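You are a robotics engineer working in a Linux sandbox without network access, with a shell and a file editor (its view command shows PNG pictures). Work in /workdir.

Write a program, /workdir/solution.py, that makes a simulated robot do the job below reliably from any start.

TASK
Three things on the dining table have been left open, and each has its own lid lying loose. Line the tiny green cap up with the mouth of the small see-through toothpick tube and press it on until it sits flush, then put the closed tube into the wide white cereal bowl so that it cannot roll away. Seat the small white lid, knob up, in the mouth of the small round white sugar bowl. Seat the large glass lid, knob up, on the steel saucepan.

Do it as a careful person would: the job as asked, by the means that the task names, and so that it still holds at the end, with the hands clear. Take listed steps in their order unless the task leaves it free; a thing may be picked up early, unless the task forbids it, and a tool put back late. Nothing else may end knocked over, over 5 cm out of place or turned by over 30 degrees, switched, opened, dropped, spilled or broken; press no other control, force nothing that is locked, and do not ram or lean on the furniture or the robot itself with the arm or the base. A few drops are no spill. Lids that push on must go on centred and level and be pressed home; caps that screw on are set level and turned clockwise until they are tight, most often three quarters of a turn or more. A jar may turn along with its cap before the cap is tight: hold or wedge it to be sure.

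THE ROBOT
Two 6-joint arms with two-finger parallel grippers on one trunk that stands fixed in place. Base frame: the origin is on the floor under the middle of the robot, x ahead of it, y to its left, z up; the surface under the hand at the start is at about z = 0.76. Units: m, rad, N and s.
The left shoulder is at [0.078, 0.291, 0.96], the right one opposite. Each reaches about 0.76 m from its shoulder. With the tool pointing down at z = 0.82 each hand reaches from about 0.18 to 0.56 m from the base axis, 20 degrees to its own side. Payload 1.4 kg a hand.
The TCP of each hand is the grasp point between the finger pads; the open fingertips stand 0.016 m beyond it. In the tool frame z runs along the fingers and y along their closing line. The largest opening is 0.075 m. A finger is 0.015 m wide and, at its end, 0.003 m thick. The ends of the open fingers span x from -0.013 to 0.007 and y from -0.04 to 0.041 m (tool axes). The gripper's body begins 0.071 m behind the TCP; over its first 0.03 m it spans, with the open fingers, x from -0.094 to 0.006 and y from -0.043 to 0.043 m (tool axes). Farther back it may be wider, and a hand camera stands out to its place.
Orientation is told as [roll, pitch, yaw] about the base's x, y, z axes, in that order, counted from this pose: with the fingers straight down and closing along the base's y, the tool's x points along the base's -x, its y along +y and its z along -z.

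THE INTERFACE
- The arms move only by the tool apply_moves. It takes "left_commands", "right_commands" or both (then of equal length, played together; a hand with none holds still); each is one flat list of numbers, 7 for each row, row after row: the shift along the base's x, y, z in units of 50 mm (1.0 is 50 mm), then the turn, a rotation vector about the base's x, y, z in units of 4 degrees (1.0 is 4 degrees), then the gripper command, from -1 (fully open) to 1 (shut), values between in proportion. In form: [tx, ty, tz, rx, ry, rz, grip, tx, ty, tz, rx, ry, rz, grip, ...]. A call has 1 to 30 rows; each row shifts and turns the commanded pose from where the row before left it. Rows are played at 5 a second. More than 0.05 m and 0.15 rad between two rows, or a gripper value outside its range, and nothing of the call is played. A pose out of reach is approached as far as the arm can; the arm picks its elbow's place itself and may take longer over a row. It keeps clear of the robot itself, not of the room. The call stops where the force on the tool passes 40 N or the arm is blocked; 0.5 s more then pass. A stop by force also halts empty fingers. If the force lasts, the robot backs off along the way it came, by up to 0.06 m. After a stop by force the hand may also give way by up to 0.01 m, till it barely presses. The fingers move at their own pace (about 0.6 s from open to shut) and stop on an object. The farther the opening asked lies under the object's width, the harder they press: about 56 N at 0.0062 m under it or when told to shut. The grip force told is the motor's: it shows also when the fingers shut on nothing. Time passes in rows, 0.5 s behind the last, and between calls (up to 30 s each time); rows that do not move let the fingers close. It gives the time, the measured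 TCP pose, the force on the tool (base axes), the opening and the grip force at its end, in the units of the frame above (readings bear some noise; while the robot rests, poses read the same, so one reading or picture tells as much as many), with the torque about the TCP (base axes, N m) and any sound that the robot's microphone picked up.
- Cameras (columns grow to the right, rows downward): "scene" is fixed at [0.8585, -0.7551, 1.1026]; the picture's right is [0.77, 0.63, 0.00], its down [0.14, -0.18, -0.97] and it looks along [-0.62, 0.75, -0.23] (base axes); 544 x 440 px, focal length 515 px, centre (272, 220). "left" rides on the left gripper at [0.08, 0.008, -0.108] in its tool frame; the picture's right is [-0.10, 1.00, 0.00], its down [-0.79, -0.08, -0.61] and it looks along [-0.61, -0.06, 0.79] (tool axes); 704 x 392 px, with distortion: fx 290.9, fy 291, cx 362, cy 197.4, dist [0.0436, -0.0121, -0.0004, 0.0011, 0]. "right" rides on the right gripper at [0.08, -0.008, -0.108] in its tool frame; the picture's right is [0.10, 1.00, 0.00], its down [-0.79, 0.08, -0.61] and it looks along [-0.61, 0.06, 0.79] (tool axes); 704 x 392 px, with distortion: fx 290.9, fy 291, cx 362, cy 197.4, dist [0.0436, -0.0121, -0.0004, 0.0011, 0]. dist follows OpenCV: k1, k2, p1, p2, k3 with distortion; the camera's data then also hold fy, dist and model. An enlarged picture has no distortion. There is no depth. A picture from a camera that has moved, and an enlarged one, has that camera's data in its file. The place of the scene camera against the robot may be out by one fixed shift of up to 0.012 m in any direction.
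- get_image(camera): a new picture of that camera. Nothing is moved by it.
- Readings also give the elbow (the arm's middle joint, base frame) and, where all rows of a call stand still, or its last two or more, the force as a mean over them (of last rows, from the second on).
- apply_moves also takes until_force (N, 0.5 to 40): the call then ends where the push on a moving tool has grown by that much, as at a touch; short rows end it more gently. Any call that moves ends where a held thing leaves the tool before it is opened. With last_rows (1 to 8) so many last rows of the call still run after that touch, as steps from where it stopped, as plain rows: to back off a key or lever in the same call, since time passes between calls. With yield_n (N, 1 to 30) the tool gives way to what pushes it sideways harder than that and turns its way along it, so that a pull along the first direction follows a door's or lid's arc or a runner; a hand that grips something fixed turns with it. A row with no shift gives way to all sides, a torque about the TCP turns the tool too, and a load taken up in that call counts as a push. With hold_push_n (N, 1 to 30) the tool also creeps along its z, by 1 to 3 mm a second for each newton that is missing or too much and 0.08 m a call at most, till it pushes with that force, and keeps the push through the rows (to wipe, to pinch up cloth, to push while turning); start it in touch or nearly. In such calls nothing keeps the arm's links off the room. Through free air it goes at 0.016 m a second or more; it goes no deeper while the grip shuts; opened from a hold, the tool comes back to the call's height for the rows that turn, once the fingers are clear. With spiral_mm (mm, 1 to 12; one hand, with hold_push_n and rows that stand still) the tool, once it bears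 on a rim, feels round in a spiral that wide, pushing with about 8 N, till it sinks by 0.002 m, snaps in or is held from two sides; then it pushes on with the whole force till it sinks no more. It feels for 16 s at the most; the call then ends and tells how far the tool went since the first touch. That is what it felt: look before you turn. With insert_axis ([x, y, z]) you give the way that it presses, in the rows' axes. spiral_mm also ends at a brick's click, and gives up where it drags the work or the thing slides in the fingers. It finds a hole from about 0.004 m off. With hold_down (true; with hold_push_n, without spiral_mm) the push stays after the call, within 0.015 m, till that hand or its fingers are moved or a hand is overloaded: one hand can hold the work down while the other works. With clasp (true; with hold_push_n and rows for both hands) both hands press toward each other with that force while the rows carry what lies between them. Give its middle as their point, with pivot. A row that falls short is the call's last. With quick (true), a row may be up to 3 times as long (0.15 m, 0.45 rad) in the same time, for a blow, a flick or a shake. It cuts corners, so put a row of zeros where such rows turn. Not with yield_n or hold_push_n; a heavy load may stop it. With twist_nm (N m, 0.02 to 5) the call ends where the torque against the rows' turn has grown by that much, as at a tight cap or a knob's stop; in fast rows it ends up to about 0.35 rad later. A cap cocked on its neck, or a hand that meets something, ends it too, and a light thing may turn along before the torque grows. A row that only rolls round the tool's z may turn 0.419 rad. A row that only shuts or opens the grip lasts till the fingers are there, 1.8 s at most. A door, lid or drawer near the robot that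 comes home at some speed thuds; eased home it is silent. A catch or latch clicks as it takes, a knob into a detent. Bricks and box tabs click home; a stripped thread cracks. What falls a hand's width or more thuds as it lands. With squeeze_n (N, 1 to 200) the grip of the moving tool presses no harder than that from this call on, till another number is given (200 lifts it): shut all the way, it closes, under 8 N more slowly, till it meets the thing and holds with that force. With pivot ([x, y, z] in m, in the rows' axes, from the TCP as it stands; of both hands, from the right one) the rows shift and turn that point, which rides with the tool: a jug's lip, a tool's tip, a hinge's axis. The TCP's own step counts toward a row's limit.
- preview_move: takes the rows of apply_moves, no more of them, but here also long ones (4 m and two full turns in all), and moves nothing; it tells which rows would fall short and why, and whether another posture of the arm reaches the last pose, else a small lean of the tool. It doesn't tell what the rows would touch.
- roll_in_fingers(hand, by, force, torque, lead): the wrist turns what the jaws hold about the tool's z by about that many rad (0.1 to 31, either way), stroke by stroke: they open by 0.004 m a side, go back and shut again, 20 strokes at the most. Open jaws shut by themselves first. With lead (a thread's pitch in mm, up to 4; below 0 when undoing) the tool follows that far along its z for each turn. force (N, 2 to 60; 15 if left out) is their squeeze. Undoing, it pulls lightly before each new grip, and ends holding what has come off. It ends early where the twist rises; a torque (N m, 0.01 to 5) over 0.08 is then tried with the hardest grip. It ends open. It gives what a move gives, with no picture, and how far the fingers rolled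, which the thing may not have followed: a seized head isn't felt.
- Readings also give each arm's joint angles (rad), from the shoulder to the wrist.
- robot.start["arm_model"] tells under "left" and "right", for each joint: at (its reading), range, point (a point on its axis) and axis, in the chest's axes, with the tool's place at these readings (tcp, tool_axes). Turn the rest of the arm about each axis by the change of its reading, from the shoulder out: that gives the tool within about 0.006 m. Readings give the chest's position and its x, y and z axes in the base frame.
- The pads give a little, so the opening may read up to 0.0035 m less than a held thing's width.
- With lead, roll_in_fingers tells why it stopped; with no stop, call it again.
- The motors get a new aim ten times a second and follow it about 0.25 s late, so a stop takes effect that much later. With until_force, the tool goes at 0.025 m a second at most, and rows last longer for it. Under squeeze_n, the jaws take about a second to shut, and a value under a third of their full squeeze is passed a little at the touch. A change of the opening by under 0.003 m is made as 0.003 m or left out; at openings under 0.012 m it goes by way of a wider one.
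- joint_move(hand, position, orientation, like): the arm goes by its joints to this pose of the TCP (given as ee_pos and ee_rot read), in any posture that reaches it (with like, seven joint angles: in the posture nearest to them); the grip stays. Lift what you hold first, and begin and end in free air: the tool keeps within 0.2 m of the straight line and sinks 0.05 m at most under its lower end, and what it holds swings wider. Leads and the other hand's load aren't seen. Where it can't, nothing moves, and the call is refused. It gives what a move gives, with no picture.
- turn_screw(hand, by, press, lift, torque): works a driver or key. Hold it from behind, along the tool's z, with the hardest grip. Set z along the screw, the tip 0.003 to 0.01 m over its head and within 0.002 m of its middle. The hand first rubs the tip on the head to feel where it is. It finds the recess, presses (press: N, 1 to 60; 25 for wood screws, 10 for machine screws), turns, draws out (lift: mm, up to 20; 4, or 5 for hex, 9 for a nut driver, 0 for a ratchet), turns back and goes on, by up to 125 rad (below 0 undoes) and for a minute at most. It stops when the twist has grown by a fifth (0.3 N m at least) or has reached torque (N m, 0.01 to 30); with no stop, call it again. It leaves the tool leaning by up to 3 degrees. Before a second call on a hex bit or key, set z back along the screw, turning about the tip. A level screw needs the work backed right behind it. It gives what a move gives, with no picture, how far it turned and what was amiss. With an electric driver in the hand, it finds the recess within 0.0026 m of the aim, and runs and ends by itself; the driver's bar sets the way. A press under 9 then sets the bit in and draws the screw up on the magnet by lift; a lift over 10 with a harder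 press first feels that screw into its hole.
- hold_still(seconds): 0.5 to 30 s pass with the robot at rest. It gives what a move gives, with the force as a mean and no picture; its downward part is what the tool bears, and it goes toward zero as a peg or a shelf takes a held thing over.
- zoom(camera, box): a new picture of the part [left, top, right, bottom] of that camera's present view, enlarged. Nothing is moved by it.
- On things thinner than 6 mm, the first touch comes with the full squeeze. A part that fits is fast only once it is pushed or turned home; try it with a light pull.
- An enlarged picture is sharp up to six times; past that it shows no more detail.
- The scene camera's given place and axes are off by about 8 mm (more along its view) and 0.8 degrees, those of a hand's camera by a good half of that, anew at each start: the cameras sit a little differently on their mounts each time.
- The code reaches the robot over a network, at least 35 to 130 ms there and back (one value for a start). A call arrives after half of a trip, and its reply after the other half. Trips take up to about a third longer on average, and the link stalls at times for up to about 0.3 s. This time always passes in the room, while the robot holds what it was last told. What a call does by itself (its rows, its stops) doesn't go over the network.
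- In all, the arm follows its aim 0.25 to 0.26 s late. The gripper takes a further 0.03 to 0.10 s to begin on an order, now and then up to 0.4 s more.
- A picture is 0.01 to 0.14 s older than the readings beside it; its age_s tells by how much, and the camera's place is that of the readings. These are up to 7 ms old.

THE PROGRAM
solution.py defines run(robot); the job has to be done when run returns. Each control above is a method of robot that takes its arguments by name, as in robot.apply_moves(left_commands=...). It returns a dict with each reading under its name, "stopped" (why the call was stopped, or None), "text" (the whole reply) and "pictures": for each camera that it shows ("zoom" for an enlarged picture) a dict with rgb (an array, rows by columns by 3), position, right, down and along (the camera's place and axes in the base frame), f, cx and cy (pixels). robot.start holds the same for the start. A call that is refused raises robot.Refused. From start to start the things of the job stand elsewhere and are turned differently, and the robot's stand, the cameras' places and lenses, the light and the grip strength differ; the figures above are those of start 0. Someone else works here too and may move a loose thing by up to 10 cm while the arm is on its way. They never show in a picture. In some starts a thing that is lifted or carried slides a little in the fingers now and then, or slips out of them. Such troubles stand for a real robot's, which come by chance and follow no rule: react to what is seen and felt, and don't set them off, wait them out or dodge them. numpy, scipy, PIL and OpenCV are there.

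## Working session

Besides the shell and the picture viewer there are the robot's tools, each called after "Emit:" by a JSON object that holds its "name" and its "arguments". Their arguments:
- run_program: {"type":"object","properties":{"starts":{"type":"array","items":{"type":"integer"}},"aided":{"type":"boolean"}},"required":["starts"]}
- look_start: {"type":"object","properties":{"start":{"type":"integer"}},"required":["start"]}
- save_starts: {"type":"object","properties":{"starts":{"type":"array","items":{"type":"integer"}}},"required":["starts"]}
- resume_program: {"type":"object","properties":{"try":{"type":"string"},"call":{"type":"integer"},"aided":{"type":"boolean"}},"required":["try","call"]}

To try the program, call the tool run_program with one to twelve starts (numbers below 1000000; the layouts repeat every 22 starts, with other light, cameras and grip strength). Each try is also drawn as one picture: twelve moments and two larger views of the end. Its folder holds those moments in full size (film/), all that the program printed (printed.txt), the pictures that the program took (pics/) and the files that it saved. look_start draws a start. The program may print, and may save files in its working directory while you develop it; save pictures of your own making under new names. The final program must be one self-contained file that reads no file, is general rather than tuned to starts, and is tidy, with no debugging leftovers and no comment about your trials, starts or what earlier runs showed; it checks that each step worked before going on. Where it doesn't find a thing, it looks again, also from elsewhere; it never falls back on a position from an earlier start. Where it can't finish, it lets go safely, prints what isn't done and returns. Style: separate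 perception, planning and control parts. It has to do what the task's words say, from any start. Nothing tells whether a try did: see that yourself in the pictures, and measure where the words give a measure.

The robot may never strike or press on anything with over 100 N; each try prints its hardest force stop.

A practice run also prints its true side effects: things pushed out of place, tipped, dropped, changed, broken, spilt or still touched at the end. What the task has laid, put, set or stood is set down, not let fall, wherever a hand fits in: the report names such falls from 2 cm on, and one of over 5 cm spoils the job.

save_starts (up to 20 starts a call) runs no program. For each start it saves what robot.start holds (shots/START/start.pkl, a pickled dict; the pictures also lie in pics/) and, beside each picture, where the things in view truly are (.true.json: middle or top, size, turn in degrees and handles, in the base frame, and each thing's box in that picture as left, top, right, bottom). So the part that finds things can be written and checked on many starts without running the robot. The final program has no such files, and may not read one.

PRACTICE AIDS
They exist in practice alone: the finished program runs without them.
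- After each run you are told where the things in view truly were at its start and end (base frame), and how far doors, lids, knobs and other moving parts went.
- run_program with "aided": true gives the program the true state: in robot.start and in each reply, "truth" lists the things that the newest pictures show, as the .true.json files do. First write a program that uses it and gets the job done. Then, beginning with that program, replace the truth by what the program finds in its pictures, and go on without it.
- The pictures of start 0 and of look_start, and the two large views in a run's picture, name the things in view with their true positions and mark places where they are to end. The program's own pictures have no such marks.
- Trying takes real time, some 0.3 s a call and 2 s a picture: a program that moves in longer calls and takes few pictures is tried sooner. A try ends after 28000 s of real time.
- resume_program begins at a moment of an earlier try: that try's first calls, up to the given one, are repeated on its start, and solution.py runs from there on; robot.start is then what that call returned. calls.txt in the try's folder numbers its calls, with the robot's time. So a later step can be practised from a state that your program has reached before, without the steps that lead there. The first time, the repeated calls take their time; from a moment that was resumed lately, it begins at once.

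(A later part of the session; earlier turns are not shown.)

```bash
cd /workdir && cat src/e_eyes.py
```

```text
# ---------------------------------------------------------------------------------------------------------------------
# Perception: looking for the things and keeping track of them
# ---------------------------------------------------------------------------------------------------------------------

Proposal = namedtuple("Proposal", "thing resting fit")


def quality_of(fit):
    return fit.quality if fit else 0.0


def merit_of(proposal):
    """A proposal's quality, marked down where little of the thing shows."""
    return proposal.fit.quality - 0.25 * max(0.8 - proposal.fit.coverage, 0) if proposal else 0.0


def best_fit(fits):
    return max(fits, key=quality_of, default=None)


def in_work_area(point):
    return 0.15 < point[0] < 0.88 and abs(point[1]) < 0.62


class Eyes:
    """Takes pictures with the hands' cameras and brings the world up to date from them."""

    POOR, FAIR, GOOD = 0.36, 0.48, 0.68

    def __init__(self, robot, world):
        self.robot, self.world = robot, world
        self.wide = {hand: View(robot.start["pictures"][side]) for side, hand in world.hands.items()}
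        self.tip_views = dict.fromkeys(self.wide, 0)

    def take(self, hand, points=None, border=0.0):
        """A picture from the hand's camera: whole, or enlarged so as to show `points` and a border (m) round them."""
        wide = self.wide[hand]
        wide.pose, size = hand.camera, np.array(wide.valid.shape[::-1])
        if points is not None:
            pixels, pad = wide.project(points), border * wide.f[0] / max(np.mean(wide.depth(points)), 0.05)
            low, high = np.clip([pixels.min(axis=0) - pad, pixels.max(axis=0) + pad], 0, size)
            half = size / 2 * max(np.max((high - low) / size), 1 / 6)
            if half[0] < 0.42 * size[0]:
                middle = np.clip((low + high) / 2, half, size - half)
                box = [int(value) for value in np.r_[middle - half, middle + half]]
                return self._open(hand, self.robot.zoom(camera=hand.side, box=box)["pictures"]["zoom"])
        view = self._open(hand, self.robot.get_image(camera=hand.side)["pictures"][hand.side])
        self.calibrate(hand, view)
        return view

    def _open(self, hand, picture):
        hand.reading = camera_pose(picture) @ inverse(hand.given_mount)
        return View(picture)

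    def calibrate(self, hand, view):
        """Ties the camera to the tool by the ends of the open fingers, in the first few pictures that show them."""
        if self.tip_views[hand] >= 3 or hand.opening < Gripper.WIDEST - MM:
            return
        view.pose = hand.camera
        guesses = view.project(apply(hand.pose, Gripper.tips(hand.opening)))
        found = [finger_tip(view.lab[..., 0], guess) for guess in guesses]
        if all(tip is not None for tip in found) and self.world.observe_tips(hand, view, found):
            self.tip_views[hand] += 1

    def _aim(self, hand, view, thing):
        """Gives the view its camera's best known pose, and all that may hide the thing."""
        view.pose = hand.camera
        hulls = {other: [apply(other.pose, hull) for hull in Gripper.hulls(other.opening)] for other in self.wide}
        own = hulls.pop(hand)[:-2]
        view.hulls = [PLATE] + [hull for parts in hulls.values() for hull in parts]
        view.solids = [(other.shape, other.pose) for other in self.world.things.values() if other.sure and other is not thing]
        if thing.holder is hand and thing.small:
            view.hulls += own
            view.mask([], 0)
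        else:
            view.mask(own, view.f[0] * (0.008 if self.tip_views[hand] else 0.03))

    def _fit(self, view, thing, start, covariance, spread, coverage):
        """A fit of the thing's contour that agrees with what is believed of its pose, or None."""
        fit = fit_contour(view, thing.shape, start, thing.pose, covariance, spread)
        if quality_of(fit) > self.POOR and fit.coverage > coverage and surprise(thing.pose, fit.pose, covariance) < 4.5:
            return fit

    def _match(self, hand, view, thing, coverage):
        """The best fit, of at least this share of the contour, within the present uncertainty of the thing's pose."""
        shape, R, depth = thing.shape, thing.pose[:3, :3], view.depth(thing.middle)
        covariance = self.world.uncertainty(hand, thing)
        J = (view.pose[:3, :2].T @ R) @ np.hstack([np.eye(3), np.cross(np.eye(3), shape.middle).T])
        scatter = np.sqrt(np.linalg.eigvalsh(J @ covariance @ J.T)[-1]) * view.f[0] / depth
        starts = [(thing.pose, min(scatter, 4.0))]
        if scatter > 2.5:
            centre, reach = view.project(thing.middle), 3 * scatter + 4
            sizes, directions = np.linalg.eigh(covariance[3:5, 3:5])
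            lean = np.r_[directions[:, 1] * np.sqrt(sizes[1]), 0]
            leans = (-2, -1, 0, 1, 2) if np.linalg.norm(lean) > 3 * DEG else (0,)

            def place(pixels):
                rays = view.rays(pixels)
                return view.eye + rays * depth / (rays @ view.pose[:3, 2])[..., None]

            starts += search_contour(view, shape, [R @ rotation(k * lean) for k in leans], np.r_[centre - reach, centre + reach],
                                     place, (0.95, 1, 1.05), 3)
        fit = best_fit([self._fit(view, thing, start, covariance, 1.5 * spread, coverage) for start, spread in starts])
        if scatter > 2.5 and quality_of(fit) < self.GOOD and not thing.small:
            nearby = neighbours(view, shape, fit.pose if fit else thing.pose)[4:]
            fit = best_fit([fit] + [self._fit(view, thing, start, covariance, 4, coverage) for start in nearby])
        return fit if quality_of(fit) > self.FAIR else None

    def _shown(self, view, thing):
        """The share of the thing's contour that the view should show."""
        if view.depth(thing.middle) < 0.05:
            return 0.0
        points = view.contour(thing.shape, thing.pose)[0]
        return 1 - view.hidden(points).mean() if len(points) else 0.0

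    def track(self, hand, view, thing):
        """Finds the thing about where it is believed to be, if need be after allowing for a slide or a nudge.
        Returns whether it was there."""
        self._aim(hand, view, thing)
        if self._shown(view, thing) < 0.2:
            return False
        fit = self._match(hand, view, thing, 0.18)
        if quality_of(fit) < self.GOOD:
            before = self.world.P.copy()
            self.world.loosen(thing)
            self.world.jolt(hand)
            wider = self._match(hand, view, thing, 0.27)
            if quality_of(wider) > max(quality_of(fit), self.FAIR) + 0.06:
                fit = wider
            else:
                self.world.P = before
        if fit:
            self.world.observe(hand, thing, view, fit)
            thing.sure = True
        return bool(fit)

    def _toned_right(self, view, thing, T):
        """Whether the thing at T would be about as light or dark against the table as its kind is."""
        def lightness(points):
            points = points[~view.hidden(points)]
            return view.sample(view.lab[..., 0], view.project(points)) if len(points) else np.zeros(0)

        r, z, low, high = thing.kind.tone
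        around = np.array([level_direction(heading * DEG) for heading in range(0, 360, 10)])
        ring = around * r * MM + UP * z * MM
        own = lightness(apply(T, ring[~thing.shape.hides(ring, apply(inverse(T), view.eye))]))
        table = lightness(apply(T, around * 1.5 * thing.shape.radius))
        return len(own) > 3 and len(table) > 3 and low <= np.percentile(own, 30) / np.median(table) <= high

    def propose(self, hand, view, thing, region=None, floor=TABLE):
        """The best match for a thing lying on a level, in the whole picture or a pixel region of it, or None."""
        shape, found = thing.shape, []
        before = thing.holder, thing.local, thing.sure, self.world.P.copy()
        self._aim(hand, view, thing)
        region = np.r_[0, 0, view.valid.shape[::-1]] if region is None else region
        scales = (0.92, 1, 1.08) if self.world.tilt_error(hand) > 1.5 * DEG else (1,)

        def consider(start, spread):
            middle = view.on_level(view.project(apply(start, shape.middle)), floor + shape.resting_height(start[:3, :3]))
            resting = pose(start[:3, :3], middle - start[:3, :3] @ shape.middle)
            self.world.rest(thing, resting, 0.03)
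            fit = self._fit(view, thing, start, self.world.uncertainty(hand, thing), spread, 0.4)
            if fit and in_work_area(middle) and (thing.small or self._toned_right(view, thing, fit.pose)):
                found.append(Proposal(thing, resting, fit))

        for height, rests in itertools.groupby(thing.kind.rests, lambda R: round(shape.resting_height(R), 4)):
            rests = list(rests)
            place = functools.partial(view.on_level, z=floor + height)
            for start, blur in search_contour(view, shape, rests, region, place, scales, 6 if rests[1:] else 4):
                consider(start, 1.5 * blur)
        best = None
        while found and merit_of(max(found, key=merit_of)) > merit_of(best) + 0.02:
            best = max(found, key=merit_of)
            for start in neighbours(view, shape, best.fit.pose)[:4 if thing.small or best.fit.quality > 0.75 else None]:
                consider(start, 3)
        thing.holder, thing.local, thing.sure, self.world.P = before
        return max(found, key=merit_of, default=None)

    def _accept(self, hand, view, proposal):
        self.world.rest(proposal.thing, proposal.resting, 0.03)
        self.world.observe(hand, proposal.thing, view, proposal.fit)

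    def _place_taken(self, proposal):
        return any(np.linalg.norm((other.middle - proposal.resting[:3, 3])[:2]) < 0.75 * (other.shape.radius + proposal.thing.shape.radius)
                   for other in self.world.things.values() if other.sure and not other.small and not other.holder)

    def review(self, hand, view):
        """Checks all the larger things that a whole picture should show, and seeks those that are missing."""
        large = [thing for thing in self.world.things.values() if not thing.small and not thing.holder]
        for thing in large:
            if thing.known and not self.track(hand, view, thing) and self._shown(view, thing) > 0.55:
                thing.sure = False
        proposals = [self.propose(hand, view, thing) for thing in large if not thing.sure]
        for proposal in sorted(filter(None, proposals), key=merit_of, reverse=True):
            if merit_of(proposal) > self.FAIR + 0.08 and not self._place_taken(proposal):
                self._accept(hand, view, proposal)

    def _region(self, view, point, reach):
        centre, reach = view.project(point), reach * view.f[0] / view.depth(point)
        return np.r_[centre - reach, centre + reach]

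    def likely_spots(self, hand, view, thing):
        """Where a whole picture may show a small thing: the spots of its colour that lie in free view."""
        self._aim(hand, view, thing)
        spots = []
        for pixel in colour_spots(view, thing.kind.colour):
            floor = self.world.floor_under(view.on_level(pixel, TABLE + VESSEL_FLOOR + 0.011))
            spots.append(view.on_level(pixel, floor + 0.011))
        return [spot for spot in spots if in_work_area(spot) and not view.hidden(spot[None] + 0.008 * UP)[0]]

    def seek(self, hand, view, thing):
        """Seeks a small thing in enlarged pictures of the likeliest spots."""
        found = []
        for spot in self.likely_spots(hand, view, thing)[:5]:
            close = self.take(hand, spot[None], 1.7 * thing.shape.size)
            close.pose = hand.camera
            region = self._region(close, spot, 0.8 * thing.shape.size)
            found.append((close, self.propose(hand, close, thing, region, self.world.floor_under(spot))))
            if merit_of(found[-1][1]) > self.GOOD - 0.06:
                break
        close, proposal = max(found, key=lambda entry: merit_of(entry[1]), default=(None, None))
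        if merit_of(proposal) > self.FAIR + 0.06:
            self._accept(hand, close, proposal)

    def glance(self, hand, *wanted):
        """Takes a whole picture, reviews it, and seeks the wanted small things that are missing."""
        view = self.take(hand)
        self.review(hand, view)
        for thing in wanted:
            if thing.small and not thing.sure:
                self.seek(hand, view, thing)

    def inspect(self, hand, *things):
        """Takes a close picture of the things. Returns, for each, whether it was there."""
        view = self.take(hand, np.vstack([apply(thing.pose, thing.shape.surface()) for thing in things]), 0.01)
        return [self.track(hand, view, thing) for thing in things]

    def cap_gap(self, hand, closed):
        """How far (m) the cap stands off from flush on the closed tube, by a close picture; None if in doubt."""
        view = self.take(hand, apply(closed.pose, closed.shape.surface()), 0.01)
        self._aim(hand, view, closed)
        cap, tube, expected = KINDS["cap"].shape, KINDS["tube"].shape, ahead(closed.pose, CAP_HOME)
        top = fit_contour(view, cap, expected, expected, variances(MM, 2 * DEG), 8)
        if quality_of(top) > self.FAIR:
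            view.solids.append((cap, top.pose))
            home, covariance = ahead(top.pose, -CAP_HOME), variances(np.array([1.5, 1.5, 3]) * MM, 2.5 * DEG)
            body = best_fit([fit_contour(view, tube, ahead(home, -gap), home, covariance, 8) for gap in np.arange(0, 5) * MM])
            if quality_of(body) > self.FAIR:
                return (inverse(body.pose) @ top.pose)[2, 3] - CAP_HOME
```

```bash
cd /workdir && cat src/c_vision.py && cat t31.py t32.py
```

```text
# ---------------------------------------------------------------------------------------------------------------------
# Perception: pictures and contour fits
# ---------------------------------------------------------------------------------------------------------------------

Fit = namedtuple("Fit", "pose information pull quality coverage")


def camera_pose(picture):
    u, _, vt = np.linalg.svd(np.column_stack([picture["right"], picture["down"], picture["along"]]))
    return pose(u @ vt, picture["position"])


def convex_hides(hull, points, eye, margin):
    """Which points have the convex hull, grown by `margin`, between them and the eye."""
    planes = ConvexHull(hull).equations
    start = points @ planes[:, :3].T + planes[:, 3] - margin
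    rate = (eye - points) @ planes[:, :3].T
    crossing = -start / np.where(np.abs(rate) < 1e-12, 1e-12, rate)
    enters = np.where(rate < 0, crossing, 0).max(axis=1)
    leaves = np.where(rate >= 0, crossing, 1).min(axis=1)
    return np.maximum(enters, 0) < np.minimum(leaves, 1)


class View:
    """One picture, freed of distortion, with its camera's pose and whatever may stand in the way."""

    def __init__(self, picture):
        rgb = np.ascontiguousarray(picture["rgb"], np.uint8)
        self.f = np.array([picture["f"], picture.get("fy", picture["f"])], float)
        self.centre = np.array([picture["cx"], picture["cy"]], float) - 0.5
        self.valid = np.ones(rgb.shape[:2], np.uint8)
        if picture.get("dist") is not None:
            K = np.array([[self.f[0], 0, self.centre[0]], [0, self.f[1], self.centre[1]], [0, 0, 1]])
            maps = cv2.initUndistortRectifyMap(K, np.array(picture["dist"], float), None, K, rgb.shape[1::-1], cv2.CV_32FC1)
            rgb = cv2.remap(rgb, *maps, cv2.INTER_CUBIC, borderMode=cv2.BORDER_REPLICATE)
            self.valid = cv2.remap(self.valid, *maps, cv2.INTER_NEAREST)
        self.valid = cv2.erode(self.valid, np.ones((5, 5)), borderValue=0)
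        self.free = self.valid.copy()
        self.pose = camera_pose(picture)
        self.lab = cv2.GaussianBlur(cv2.cvtColor(rgb.astype(np.float32) / 255, cv2.COLOR_RGB2Lab), (0, 0), 0.7)
        self.gx, self.gy = (cv2.Sobel(self.lab, -1, *order, scale=0.25) for order in ((1, 0), (0, 1)))
        self.faint = np.clip(1.5 * np.median(np.linalg.norm(self.gx, axis=2)), 0.5, 4.0)
        self.hulls, self.solids, self.fields = [], [], {}

    @property
    def eye(self):
        return self.pose[:3, 3]

    def depth(self, points):
        return (np.asarray(points) - self.eye) @ self.pose[:3, 2]

    def project(self, points):
        local = (np.asarray(points, float) - self.eye) @ self.pose[:3, :3]
        return np.clip(local[..., :2] / np.maximum(local[..., 2:], 1e-4) * self.f + self.centre, -9000, 9000)

    def rays(self, pixels):
        xy = (np.asarray(pixels, float) - self.centre) / self.f
        return unit(np.concatenate([xy, np.ones_like(xy[..., :1])], axis=-1) @ self.pose[:3, :3].T)

    def on_level(self, pixels, z):
        rays = self.rays(pixels)
        return self.eye + rays * (z - self.eye[2]) / np.minimum(rays[..., 2:], -1e-3)

    def sample(self, image, pixels, method=cv2.INTER_LINEAR):
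        flat = pixels.astype(np.float32).reshape(len(pixels), -1, 2)
        return cv2.remap(image, flat, None, method).reshape(pixels.shape[:-1] + image.shape[2:])

    def shows(self, pixels):
        """Which pixels lie in the picture and off the camera's own hand."""
        return self.sample(self.free, pixels, cv2.INTER_NEAREST) > 0

    def mask(self, hulls, grow):
        """Leaves out the pixels that show these hulls."""
        covered = np.zeros_like(self.valid)
        for hull in hulls:
            cv2.fillConvexPoly(covered, cv2.convexHull(np.round(self.project(hull)).astype(np.int32)), 1)
        self.free = self.valid & (cv2.distanceTransform(1 - covered, cv2.DIST_L2, 3) > grow)

    def hidden(self, points):
        hidden = ~self.shows(self.project(points))
        for hull in self.hulls:
            hidden |= convex_hides(hull, points, self.eye, 1.5 * MM)
        for shape, T in self.solids:
            hidden |= shape.hides(apply(inverse(T), points), apply(inverse(T), self.eye))
        return hidden

    def contour(self, shape, T, count=None):
        across = shape.radius * self.f[0] / max(self.depth(apply(T, shape.middle)), 0.03)
        points, tangents = shape.contour(apply(inverse(T), self.eye), count or int(np.clip(1.5 * across, 20, 140)))
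        return apply(T, points), tangents @ T[:3, :3].T

    def normals(self, points, tangents):
        return unit(self.project(points + 1e-4 * tangents) - self.project(points))[:, ::-1] * [1, -1]

    def edge_field(self, blur):
        """Edge directions as doubled-angle vectors, blurred: lines add up and texture cancels."""
        if blur not in self.fields:
            xx, yy, xy = ((a * b).sum(2) for a, b in ((self.gx, self.gx), (self.gy, self.gy), (self.gx, self.gy)))
            weight = self.free / (xx + yy + (2 * self.faint) ** 2)
            field = np.dstack([(xx - yy) * weight, 2 * xy * weight]).astype(np.float32)
            field -= cv2.GaussianBlur(field, (0, 0), 4 * blur) * 0.5
            self.fields[blur] = cv2.GaussianBlur(field, (0, 0), blur)
        return self.fields[blur]

    def edge_offsets(self, pixels, normals, spread):
        """How far (px) along each normal the best edge lies, and how clear it is (0 to 1)."""
        steps = np.arange(-int(2.5 * spread) - 2, int(2.5 * spread) + 3)
        line = pixels[:, None] + steps[None, :, None] * normals[:, None]
        tangents = normals[:, ::-1] * [1, -1]
        gx, gy = (sum(self.sample(g, line + side * tangents[:, None]) for side in (-1.5, 0, 1.5)) / 3
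                  for g in (self.gx, self.gy))
        slope = np.linalg.norm(gx * normals[:, None, :1] + gy * normals[:, None, 1:], axis=2)
        aligned = slope ** 2 / ((gx ** 2 + gy ** 2).sum(2) + 1e-6) * self.shows(line)
        before, peak, after = slope[:, :-2], slope[:, 1:-1], slope[:, 2:]
        offset = steps[1:-1] + np.clip(0.5 * (after - before) / np.maximum(2 * peak - before - after, 1e-6), -0.5, 0.5)
        clear = ((peak > before) & (peak >= after)) * aligned[:, 1:-1] ** 3 * peak ** 2 / (peak ** 2 + self.faint ** 2)
        best = np.argmax(clear * (peak + 1) ** 0.2 * np.exp(-0.5 * (offset / spread) ** 2), axis=1)
        rows = np.arange(len(pixels))
        return offset[rows, best], clear[rows, best]


def fit_contour(view, shape, start, prior, covariance, spread):
    """Draws the shape's contour from `start` onto the picture's edges, held by the prior pose and its covariance."""
    T, stiffness = start, np.linalg.inv(covariance)
    finest = np.clip(view.f[0] / 900, 1.0, 1.6)
    for spread in list(np.geomspace(max(spread, 2 * finest), 1.3 * finest, 6)) + [1.3 * finest]:
        points, tangents = view.contour(shape, T)
        seen = ~view.hidden(points) if len(points) else np.zeros(0, bool)
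        if seen.sum() < 12:
            return None
        points, normals = points[seen], view.normals(points[seen], tangents[seen])
        pixels = view.project(points)
        offset, clear = view.edge_offsets(pixels, normals, spread)
        gain = np.stack([((view.project(points + 1e-5 * e) - pixels) * normals).sum(1) for e in T[:3, :3].T], 1) / 1e-5
        J = np.hstack([gain, np.cross(apply(inverse(T), points), gain)])
        home, step = pose_twist(inverse(T) @ prior), np.zeros(6)
        for _ in range(3):
            weight = clear / (1 + ((offset - J @ step) / (0.6 * spread)) ** 2) ** 2
            weight *= min(1.0, 40 / len(points)) / (0.5 * spread) ** 2
            information = (J.T * weight) @ J
            step = np.linalg.solve(information + stiffness, (J.T * weight) @ offset + stiffness @ home)
        T = T @ twist_pose(step)
    residual = offset - J @ step
    quality = np.mean(clear * np.exp(-0.5 * (residual / (1.2 * finest)) ** 2))
    return Fit(T, information, (J.T * weight) @ residual, quality, seen.mean())


def search_contour(view, shape, orientations, region, place, scales, keep):
    """The likeliest poses of the shape with its middle in the pixel region (left, top, right, bottom), each with the
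    precision it was sought to. `place` turns pixels into the points where the middle would be."""
    tile, found = 48 * max(1.0, view.f[0] / 400), []
    columns, rows = (np.linspace(a, b, int((b - a) / tile) + 2) for a, b in (region[::2], region[1::2]))
    for (left, right), (top, bottom) in itertools.product(zip(columns, columns[1:]), zip(rows, rows[1:])):
        centre = place(np.array([left + right, top + bottom]) / 2)
        if not 0.05 < view.depth(centre) < 1.0:
            continue
        across = shape.size * view.f[0] / view.depth(centre)
        blur = min((1.5, 2.5, 4.0, 6.0), key=lambda b: abs(b - 0.04 * across))
        grid = np.stack(np.meshgrid(np.arange(left, right, 1.3 * blur), np.arange(top, bottom, 1.3 * blur)), -1).reshape(-1, 2)
        middles = view.eye + np.vstack([(place(grid) - view.eye) * scale for scale in scales])
        for R in orientations:
            points, tangents = view.contour(shape, pose(R, centre - R @ shape.middle), 36)
            if not len(points):
                continue
            x, y = view.normals(points, tangents).T
            pixels = view.project(points - centre + middles[:, None])
            field = view.sample(view.edge_field(blur), pixels)
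            seen = np.maximum(view.shows(pixels).sum(1), 0.6 * len(points))
            score = (field[..., 0] * (x * x - y * y) + field[..., 1] * 2 * x * y).sum(1) / seen * blur ** 0.7
            best = score.argmax()
            found.append((score[best], pose(R, middles[best] - R @ shape.middle), blur))
    chosen = []
    for _, T, blur in sorted(found, key=lambda entry: -entry[0]):
        if len(chosen) < keep and all(np.linalg.norm(apply(T, shape.middle) - apply(other, shape.middle)) > 0.3 * shape.size
                                      or angle_between(T[:3, 2], other[:3, 2]) > 12 * DEG for other, _ in chosen):
            chosen.append((T, blur))
    return chosen


def neighbours(view, shape, T):
    """Poses nearer, farther and aside from T: a contour with parallel lines may have caught on the wrong ones."""
    sight = apply(T, shape.middle) - view.eye
    aside = [level_direction(heading * DEG) * share * shape.radius
             for share, first in ((0.1, 0), (0.2, 22.5)) for heading in np.arange(first, 360, 45)]
    return [shifted(T, shift) for shift in [scale * sight for scale in (-0.08, -0.04, 0.04, 0.08)] + aside]


def colour_spots(view, colour, area=4e-4):
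    """Pixels of the blobs, strongest first, that stand out from their surroundings by a colour (its product with their
    Lab values is greater by 1 or more) and would cover about `area` square metres on the table."""
    contrast = (view.lab @ colour).astype(np.float32)
    background = (cv2.medianBlur(np.clip(contrast * 6 + 128, 0, 255).astype(np.uint8), 61) - 128.0) / 6
    excess = cv2.GaussianBlur(contrast - background, (0, 0), 1.2) * view.free
    spots = []
    for level in (1.0, 1.5, 2.2):
        count, labels, stats, centroids = cv2.connectedComponentsWithStats((excess > level).astype(np.uint8))
        for k in range(1, count):
            point = view.on_level(centroids[k], TABLE + 0.011)
            covered = stats[k, cv2.CC_STAT_AREA] * view.depth(point) ** 3 / np.linalg.norm(point - view.eye) / view.f[0] ** 2
            if 0.2 * area < covered < 3.5 * area and all(np.linalg.norm(point - other) > 0.025 for _, other, _ in spots):
                spots.append((excess[labels == k].mean() * min(1.0, covered / area) ** 0.5, point, centroids[k]))
    return [pixel for _, _, pixel in sorted(spots, key=lambda spot: -spot[0])]


def finger_tip(lightness, guess):
    """The pixel of the dark finger's end near `guess`, or None where the background is too dark to tell."""
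    left, top = np.round(guess - [34, 36]).astype(int)
    patch = cv2.resize(lightness[top:top + 80, left:left + 68], None, fx=4, fy=4, interpolation=cv2.INTER_CUBIC)
    finger = np.percentile(patch[-40:], 15)
    level = (np.median(patch[:100]) + finger) / 2
    for _ in range(2):
        labels = cv2.connectedComponents((patch < level).astype(np.uint8))[1]
        foot = labels[-1][labels[-1] > 0]
        if not len(foot):
            return None
        rows, columns = np.nonzero(labels == np.bincount(foot).argmax())
        end, across = rows.min(), columns[rows < rows.min() + 8]
        if end < 20 or np.ptp(across) > 32:
            return None
        behind = np.median(patch[end - 18:end - 8, across.min():across.max() + 1])
        if behind < finger + 15:
            return None
        level = (behind + finger) / 2
    return np.array([left + (across.mean() + 0.5) / 4 - 0.5, top + end / 4 - 0.5])


# review of the start pictures on saved starts: what is found, and false finds
exec(open('/workdir/lib.py').read())
from multiprocessing import Pool
class F: pass
def one(n):
    st=start_of(n); W=World(st); rb=F(); rb.start=st; E=Eyes(rb,W); tr=truth_of(n); t=time.process_time()
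    for h,v in E.wide.items(): E.calibrate(h,v); E.review(h,v)
    out=''
    for k,th in W.things.items():
        if th.sure and k in tr:
            e=np.linalg.norm((th.pose[:3,3]-tr[k][:3,3])[:2]); out+=k[0]+k.split()[-1][0]+(f'!{e*1000:.0f}' if e>0.045 else '')+' '
    return f'{n}: {out}{time.process_time()-t:.0f}s'
with Pool(2) as P: print(' | '.join(P.map(one,sorted(int(x) for x in os.listdir('shots')))))
exec(open('/workdir/lib.py').read())
class F: pass
ims=[]
for n in map(int,sys.argv[1:]):
    st=start_of(n); W=World(st); rb=F(); rb.start=st; E=Eyes(rb,W); tr=truth_of(n)
    for h,v in E.wide.items():
        E.calibrate(h,v); out=[]
        for k in ('cereal bowl','glass lid','saucepan','sugar bowl','sugar lid'):
            p=E.propose(h,v,W.things[k])
            if p and merit_of(p)>0.5:
                e=np.linalg.norm((p.resting[:3,3]-tr[k][:3,3])[:2]) if k in tr else -1; out.append(f'{k} q{p.fit.quality:.2f} c{p.fit.coverage:.2f} e{e*1000:.0f}')
                if e>0.08: ims.append(draw(v,[(p.thing.shape,p.fit.pose)],1,f'{n} {k}'))
        print(n,h.side,out)
mont(ims[:6],3,sc=0.6)
```

```bash
cd /workdir && cat src/h_job.py
```

```text
# ---------------------------------------------------------------------------------------------------------------------
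# The job: skills that join perception, planning and control, and the steps made of them
# ---------------------------------------------------------------------------------------------------------------------

class Missing(Trouble):
    """A thing wasn't found from any of the lookouts."""


def need(result, otherwise):
    """Passes on a result, or raises Trouble if there is none."""
    if result is None or result is False:
        raise Trouble(otherwise)
    return result


class Skills:
    """Finding, taking, carrying and setting down things."""

    def __init__(self, robot):
        self.world = World(robot.start)
        self.eyes, self.planner, self.arms = Eyes(robot, self.world), Planner(self.world), Arms(robot, self.world)
        self.hands, self.things = list(self.world.hands.values()), self.world.things

    def free_hands(self):
        return [hand for hand in self.hands if not self.world.held_by(hand)]

    def go(self, hand, goal):
        held = self.world.held_by(hand)
        self.arms.follow(hand, self.planner.route(hand, goal), 0.7 if held else 1.0)
        for thing in held:
            self.world.loosen(thing, 0.2)

    def travel(self, hand, goal):
        """Takes a hand to a tool pose, once the other is out of its way."""
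        other = self.world.other(hand)
        aside = self.planner.out_of_way(other, goal)
        if aside is not None:
            self.go(other, aside)
        self.go(hand, goal)

    def locate(self, *things):
        """Looks from one place after another until all these things are found. Returns whether they were."""
        for thing in things:
            if not thing.sure and thing.last_seen is not None and self.free_hands():
                self.look_at(thing, 0.26, *things)
        for hand, lookout in self.planner.lookouts():
            if all(thing.sure for thing in things):
                break
            if hand in self.free_hands():
                self.arms.open(hand)
                self.travel(hand, lookout)
                self.eyes.glance(hand, *things)
        return all(thing.sure for thing in things)

    def require(self, *things):
        if not self.locate(*things):
            raise Missing("can't find the " + " or the ".join(thing.name for thing in things if not thing.sure))

    def look_at(self, thing, distance, *wanted):
        """Has the nearest free hand look where a thing was last seen. Returns that hand, or None if none can."""
        for hand in sorted(self.free_hands(), key=lambda hand: np.linalg.norm(hand.pose[:3, 3] - thing.last_seen)):
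            viewpoint = self.planner.viewpoint(hand, thing.last_seen, distance, thing.shape.size + 0.02)
            if viewpoint is not None:
                self.arms.open(hand)
                self.travel(hand, viewpoint)
                self.eyes.glance(hand, *wanted)
                return hand

    def confirm(self, hand, *things):
        """Makes sure from close by that the things are where they are believed to be."""
        seen = self.eyes.inspect(hand, *things)
        if not all(seen):
            seen = self.eyes.inspect(hand, *things)
        for thing, there in zip(things, seen):
            if not there and not thing.holder:
                thing.sure = False
        need(all(seen), "the " + things[np.argmin(seen)].name + " isn't where it was")

    def close_in(self, hand, thing, local, near):
        """Brings an open hand from close by round a thing, watching it all the way, and grips it."""
        grip = GRIPS[thing.name]

        def goal():
            return tool_for(thing.pose, local, near)

        self.arms.open(hand, grip.width + SPREAD)
        for distance in (0.03, 0.012):
            self.arms.follow(hand, [ahead(goal(), -distance)], 0.5)
            self.confirm(hand, thing)
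        self.arms.settle(hand, goal(), 1.5 * MM, 3)
        self.confirm(hand, thing)
        self.arms.settle(hand, goal(), 1.2 * MM, 4)
        need(np.linalg.norm(difference(goal(), hand.pose)[:3]) < 3.5 * MM or None, f"the fingers didn't get round the {thing.name}")
        off = apply(inverse(hand.pose) @ thing.pose, UP * grip.station) - apply(local, UP * grip.station)
        self.arms.shut(hand, grip.squeeze)
        if abs(hand.opening - grip.width) > 4 * MM:
            self.arms.open(hand, grip.width + SPREAD)
            self.world.loosen(thing)
            raise Trouble(f"the grip on the {thing.name} missed")
        self.world.place(thing, hand.pose @ shifted(local, off * [1, 0, 1]), np.array([1.5, 0.4, 1.5]) * MM,
                         np.array([1, 2, 1]) * DEG, hand)

    def pick(self, thing, hands, target=lambda: None, leans=None):
        """Takes a thing up with one of the hands, in such a way that it can be set down at `target`."""
        grasp = None
        for _ in range(4):
            self.require(thing)
            planned = need(self.planner.grasp(thing, hands, target(), leans), f"no way to grip the {thing.name}")
            if grasp and planned.hand is grasp.hand and np.linalg.norm(difference(planned.pose, grasp.pose) * np.repeat([1, 0.06], 3)) < 0.025:
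                break
            grasp = planned
            self.arms.open(grasp.hand)
            self.travel(grasp.hand, raised(ahead(grasp.pose, -0.05), 0.025))
            self.eyes.glance(grasp.hand)
            if not all(self.eyes.inspect(grasp.hand, thing)):
                thing.sure, grasp = False, None
                self.eyes.glance(planned.hand, thing)
        else:
            raise Trouble(f"the {thing.name} can't be made out from close by")
        hand = planned.hand
        self.close_in(hand, thing, planned.local, planned.pose)
        back = 0.02 if thing.small else 0.0
        off_plate = shifted(hand.pose, [max(PLATE[:, 0].max() + 0.02 + thing.shape.radius - thing.middle[0], 0), 0, 0])
        self.arms.follow(hand, [raised(ahead(off_plate, -back / 2), 0.012), raised(ahead(off_plate, -back), 0.028)], 0.35)
        self.world.jolt(hand)
        self.eyes.inspect(hand, thing)

    def let_go(self, hand, opening, shift, turn):
        """Opens a hand; what it held then stands about there, with these standard errors."""
        self.world.jolt(hand)
        for thing in self.world.held_by(hand):
            self.world.place(thing, thing.pose, shift, turn)
            thing.last_seen = thing.middle
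        self.arms.open(hand, opening)

    def lower(self, hand, goal, most=0.015):
        """Lowers a held thing onto what bears it at the tool pose `goal`, or at the `most` that much lower, and takes
        the strain off the arm. Returns whether the thing was borne."""
        for height in np.arange(5 * MM, -most - MM, -4 * MM):
            self.arms.push(hand, [raised(goal, height)])
            borne = hand.pose[2, 3] > goal[2, 3] + height + 4 * MM
            if borne:
                break
        self.arms.relax(hand, 2 * MM)
        return bool(borne)

    def put_down(self, hand):
        """Sets what a hand holds down on the table."""
        thing = self.world.held_by(hand)[0]
        goal = need(self.planner.resting_place(thing), f"no free place for the {thing.name}")
        self.travel(hand, raised(goal, 0.025))
        self.eyes.glance(hand)
        self.arms.settle(hand, raised(goal, 10 * MM), 2 * MM, 3)
        self.lower(hand, goal)
        self.let_go(hand, GRIPS[thing.name].width + SPREAD, 3 * MM, 4 * DEG)
        self.arms.follow(hand, [ahead(hand.pose, -0.05)], 0.5)
        thing.sure = False

    def fetch(self, thing, hands, target=lambda: None):
        """Picks a thing up; one that lies so that it can't be gripped for its use is first laid anew."""
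        self.require(thing)
        if thing.small and not self.planner.grasp(thing, hands):
            for hand in self.hands:
                if self.world.held_by(hand) and not self.planner.grasp(thing, hands, leans=ANY_LEAN):
                    self.put_down(hand)
            self.pick(thing, self.free_hands(), leans=ANY_LEAN)
            self.put_down(thing.holder)
        self.pick(thing, hands, target)

    def park(self):
        for hand in self.free_hands():
            if np.linalg.norm(difference(self.planner.parking(hand), hand.pose)[:3]) > 0.05:
                self.go(hand, self.planner.parking(hand))


class Capping:
    """Puts the cap on the tube, with one in each hand."""

    def __init__(self, skills):
        self.skills, self.world, self.eyes, self.arms, self.planner = skills, skills.world, skills.eyes, skills.arms, skills.planner
        self.tube, self.cap, self.closed = (skills.things[name] for name in ("tube", "cap", "closed tube"))

    def watch(self):
        """Looks at tube and cap from both hands. Returns whether each was seen from the hand that holds the other."""
        return [self.eyes.inspect(own.holder, own, other)[1] for own, other in ((self.tube, self.cap), (self.cap, self.tube))]

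    def mouth(self):
        """The tube's mouth, with z along the tube and x across the fingers of the cap's hand, away from its camera."""
        z = self.tube.axis
        x = unit(np.cross(self.cap.holder.pose[:3, 1], z))
        return pose(np.column_stack([x, np.cross(z, x), z]), apply(self.tube.pose, UP * self.tube.shape.height))

    def offer(self, x, z, tilt=CAP_TILT):
        """The tool pose that has the cap's rim at x, z (mm) from the mouth, with its far side tilted up."""
        place = self.mouth() @ pose(rotation([0, -tilt, 0]), np.array([x, 0, z]) * MM)
        return tool_for(place, self.cap.local, self.cap.holder.pose)

    def rim(self):
        """Where the middle of the cap's rim is (mm) from the mouth."""
        return apply(inverse(self.mouth()), self.cap.pose[:3, 3]) / MM

    def fetch_both(self):
        self.skills.require(self.tube, self.cap)
        hand = self.planner.pair_hands(self.tube, self.cap)
        for thing, own in ((self.cap, self.world.other(hand)), (self.tube, hand)):
            if not thing.holder:
                self.skills.fetch(thing, [own])

    def line_up(self):
        """Brings the cap, tilted, just before the mouth."""
        tube, cap, hand = self.tube, self.cap, self.cap.holder
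        poses = self.planner.meeting(tube, cap)
        if poses is None:
            self.skills.put_down(hand)
            self.skills.put_down(tube.holder)
            raise Trouble("the hands can't bring cap and tube together as they hold them")
        self.skills.travel(tube.holder, poses[0])
        self.skills.go(hand, poses[1])
        for z in (25, 13):
            need(any(self.watch()), "cap and tube can't be made out together")
            self.arms.follow(hand, [self.offer(-4.5, z)], 0.4)
        for z in (8, 7, 6, 6, 6):
            seen = self.watch()
            if any(seen) and np.all(np.abs(self.rim() - [-4.5, 0, 6]) < [1.5, 1.2, 3]):
                return
            self.arms.settle(hand, self.offer(-4.5, z), MM, 2)
        need(any(seen), "cap and tube can't be made out together")

    def look_again(self):
        """Where the cap's rim is after a touch, which may have shifted cap and tube in the fingers."""
        for thing in (self.tube, self.cap):
            self.world.loosen(thing, 0.15)
        self.watch()
        return self.rim()

    def withdraw(self, why):
        self.arms.follow(self.cap.holder, [shifted(self.cap.holder.pose, self.tube.axis * 0.04)], 0.25)
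        raise Trouble(why)

    def hook(self):
        """Hooks the cap's low side over the neck, so that its rim rides on the mouth."""
        hand = self.cap.holder
        for _ in range(3):
            self.arms.push(hand, [self.offer(-4.5, -1.5), self.offer(1.5, -2.5)], 0.06)
            if np.all(np.abs(self.look_again() - [-1, 0, -0.5]) < [2.2, 1.8, 2.5]):
                return
            self.arms.follow(hand, [shifted(hand.pose, self.tube.axis * 8 * MM), self.offer(-4.5, 9)], 0.2)
            self.watch()
            self.arms.settle(hand, self.offer(-4.5, 6), MM, 3)
        self.withdraw("the cap won't catch on the neck")

    def slide_on(self):
        """Rights the hooked cap and slides it down the neck. The soft arms take up the excess."""
        hand = self.cap.holder
        stages = ((2, -3, 2 / 3), (2, -4, 1 / 3), (2, -6, 0), (1.5, -17, 0))
        self.arms.push(hand, [self.offer(x, z, tilt * CAP_TILT) for x, z, tilt in stages], 0.15)
        for _ in range(2):
            rim = self.look_again()
            if self.arms.snapped or np.linalg.norm(rim[:2]) < 6 and rim[2] < -9:
                return
            if np.linalg.norm(rim[:2]) > 4 or rim[2] > -3:
                break
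            self.arms.push(hand, [self.offer(0, -17, 0)])
        self.withdraw("the cap didn't go over the neck")

    def press_home(self):
        """Presses the cap until it snaps. The cap's hand keeps the closed tube and looks whether the cap sits flush."""
        tube, cap, closed = self.tube, self.cap, self.closed
        hand, other, local = cap.holder, tube.holder, tube.local
        for forces in ((12, 15, 18, 21), (18,)):
            self.arms.press_together(hand, other, cap.middle, -tube.axis, forces)
            if not self.arms.snapped:
                self.withdraw("the cap won't go home")
            pressing, place = other.pose, ahead(cap.pose, -CAP_HOME)
            self.world.forget(tube)
            self.world.forget(cap)
            self.world.place(closed, place, MM, 2 * DEG, hand)
            self.arms.open(other, GRIPS["tube"].width + SPREAD)
            self.arms.follow(other, [ahead(pressing, -0.02), raised(ahead(pressing, -0.06), 0.01)], 0.4)
            gap = self.eyes.cap_gap(hand, closed)
            if gap is None or gap < 1.2 * MM or len(forces) == 1:
                return
            self.world.place(cap, ahead(closed.pose, CAP_HOME), MM, 2 * DEG, hand)
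            self.world.place(tube, ahead(closed.pose, -gap), MM, 2 * DEG, hand)
            self.world.forget(closed)
            self.skills.close_in(other, tube, local, pressing)

    def __call__(self):
        if not self.arms.snapped:
            self.world.forget(self.closed)
            self.fetch_both()
            self.line_up()
            self.hook()
            self.slide_on()
        if self.tube.holder and self.cap.holder:
            self.press_home()


class Job:
    PATIENCE = 8

    def __init__(self, robot):
        self.skills = skills = Skills(robot)
        self.world, self.eyes, self.arms, self.planner, self.things = skills.world, skills.eyes, skills.arms, skills.planner, skills.things

    def survey(self):
        for hand, view in self.eyes.wide.items():
            self.eyes.calibrate(hand, view)
            self.eyes.review(hand, view)
        self.arms.take_charge()
        self.skills.locate(*(thing for thing in self.things.values() if thing.name != "closed tube"))

    def stow_tube(self, tube, bowl):
        """Caps the tube and lays it in the cereal bowl."""
        skills = self.skills
        Capping(skills)()
        skills.require(tube, bowl)
        if self.in_bowl(tube, bowl):
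            return
        nearest = self.planner.nearest_hand(bowl)
        if tube.holder and tube.holder is not nearest and self.planner.bedding(tube.holder, tube.local, tube, bowl) is None:
            skills.put_down(tube.holder)
        if not tube.holder:
            skills.fetch(tube, [nearest])
        hand = tube.holder

        def bedding():
            return need(self.planner.bedding(hand, tube.local, tube, bowl), "the hand can't reach into the cereal bowl")

        planned = bedding()
        skills.travel(hand, raised(planned, 0.075))
        self.eyes.glance(hand)
        self.eyes.inspect(hand, tube)
        skills.confirm(hand, bowl)
        goal = bedding()
        need(bool(np.linalg.norm(difference(goal, planned)[:3]) < 0.04), "the cereal bowl has moved")
        self.arms.follow(hand, [raised(goal, 0.06), raised(goal, 0.03), raised(goal, 0.012)], 0.5)
        self.arms.settle(hand, raised(goal, 8 * MM), 2.5 * MM, 2)
        skills.lower(hand, goal, 3 * MM)
        skills.let_go(hand, 0.036, 8 * MM, 10 * DEG)
        self.arms.follow(hand, [raised(ahead(hand.pose, -0.008), 0.008), raised(ahead(hand.pose, -0.015), 0.085)], 0.4)
        self.world.lose(tube)
        skills.require(tube)
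        need(self.in_bowl(tube, bowl), "the tube isn't in the cereal bowl")

    @staticmethod
    def in_bowl(tube, bowl):
        return bool(tube.sure and not tube.holder and np.linalg.norm((tube.middle - bowl.middle)[:2]) < 0.6 * bowl.shape.radius)

    @staticmethod
    def seated(lid, vessel, leeway=1.0):
        if lid.holder or not lid.sure or not vessel.known:
            return False
        off = lid.pose[:3, 3] - ahead(vessel.pose, SEATS[lid.name])[:3, 3]
        return bool(np.linalg.norm(off[:2]) < 7 * MM * leeway and abs(off[2]) < 0.015
                    and angle_between(lid.axis, vessel.axis) < leeway * (2.3 * MM / lid.shape.radius + 0.4 * DEG))

    def seat_lid(self, lid, vessel):
        """Seats a lid, knob up, on its vessel."""
        skills = self.skills
        skills.require(lid, vessel)
        if self.seated(lid, vessel):
            return

        def seat():
            return along_axis(vessel.pose[:3, 3] + UP * SEATS[lid.name])

        if not lid.holder:
            skills.fetch(lid, skills.free_hands(), seat)
        hand = lid.holder
        skills.require(vessel)
        way = self.planner.easiest(hand, lid, seat(), lid.local)
        if not np.isfinite(way.merit):
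            skills.put_down(hand)
            raise Trouble(f"the {vessel.name} is out of reach with the {lid.name} held so")

        def goal(height):
            return raised(tool_for(seat(), lid.local, way.pose), height)

        skills.travel(hand, goal(0.035))
        planned = seat()
        self.eyes.glance(hand)
        skills.confirm(hand, lid, vessel)
        need(bool(np.linalg.norm(difference(seat(), planned)[:3]) < 0.025), f"the {vessel.name} has moved")
        self.arms.follow(hand, [goal(0.02)], 0.5)
        self.eyes.inspect(hand, lid, vessel)
        self.arms.settle(hand, goal(0.012), MM, 3)
        self.eyes.inspect(hand, lid, vessel)
        self.arms.settle(hand, goal(0.01), MM, 3)
        if not skills.lower(hand, goal(0)):
            self.arms.follow(hand, [goal(0.035)], 0.4)
            vessel.sure = False
            raise Trouble(f"nothing bears the {lid.name}")
        skills.let_go(hand, GRIPS[lid.name].width + SPREAD, 4 * MM, 4 * DEG)
        self.arms.follow(hand, [raised(ahead(hand.pose, -0.02), 0.003), raised(ahead(hand.pose, -0.05), 0.035)], 0.4)
        skills.confirm(skills.look_at(lid, 0.2 + lid.shape.radius) or hand, lid)
        need(self.seated(lid, vessel), f"the {lid.name} doesn't sit right")

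    def attempt(self, step, *things):
        """Tries a step until it works, and leaves the hands empty. Returns whether it worked."""
        patience = self.PATIENCE
        while patience > 0:
            try:
                step(*things)
                return True
            except Trouble as trouble:
                print(f"Trouble: {trouble}")
                patience -= 4 if isinstance(trouble, Missing) else 1
        self.empty_hands()
        return False

    def empty_hands(self):
        for hand in self.skills.hands * 3:
            if self.world.held_by(hand):
                with contextlib.suppress(Trouble):
                    self.skills.put_down(hand)

    def look_over(self):
        """Takes the hands clear and has them look at the table once more."""
        self.skills.park()
        for hand in self.skills.hands:
            self.eyes.glance(hand)

    def holds(self, thing, vessel):
        """Whether a finished step still looks right from afar."""
        return self.in_bowl(thing, vessel) if thing.small else self.seated(thing, vessel, 2.0)

    def run(self):
        things, done = self.things, set()
        steps = [(self.stow_tube, things["closed tube"], things["cereal bowl"]),
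                 (self.seat_lid, things["sugar lid"], things["sugar bowl"]),
                 (self.seat_lid, things["glass lid"], things["saucepan"])]
        with contextlib.suppress(Trouble):
            self.survey()
        for _ in range(2):
            for step, thing, vessel in steps:
                if thing not in done and self.attempt(step, thing, vessel):
                    done.add(thing)
            clear = self.attempt(self.look_over)
            done = {thing for _, thing, vessel in steps if thing in done and self.holds(thing, vessel)}
            if len(done) == len(steps):
                break
        missing = ["the cap isn't pressed on"] * (not self.arms.snapped) + ["the hands aren't clear"] * (not clear)
        missing += [f"the {thing.name} isn't in its place at the {vessel.name}" for _, thing, vessel in steps if thing not in done]
        print("Not done: " + "; ".join(missing) if missing else "All done.")


def run(robot):
    Job(robot).run()
```

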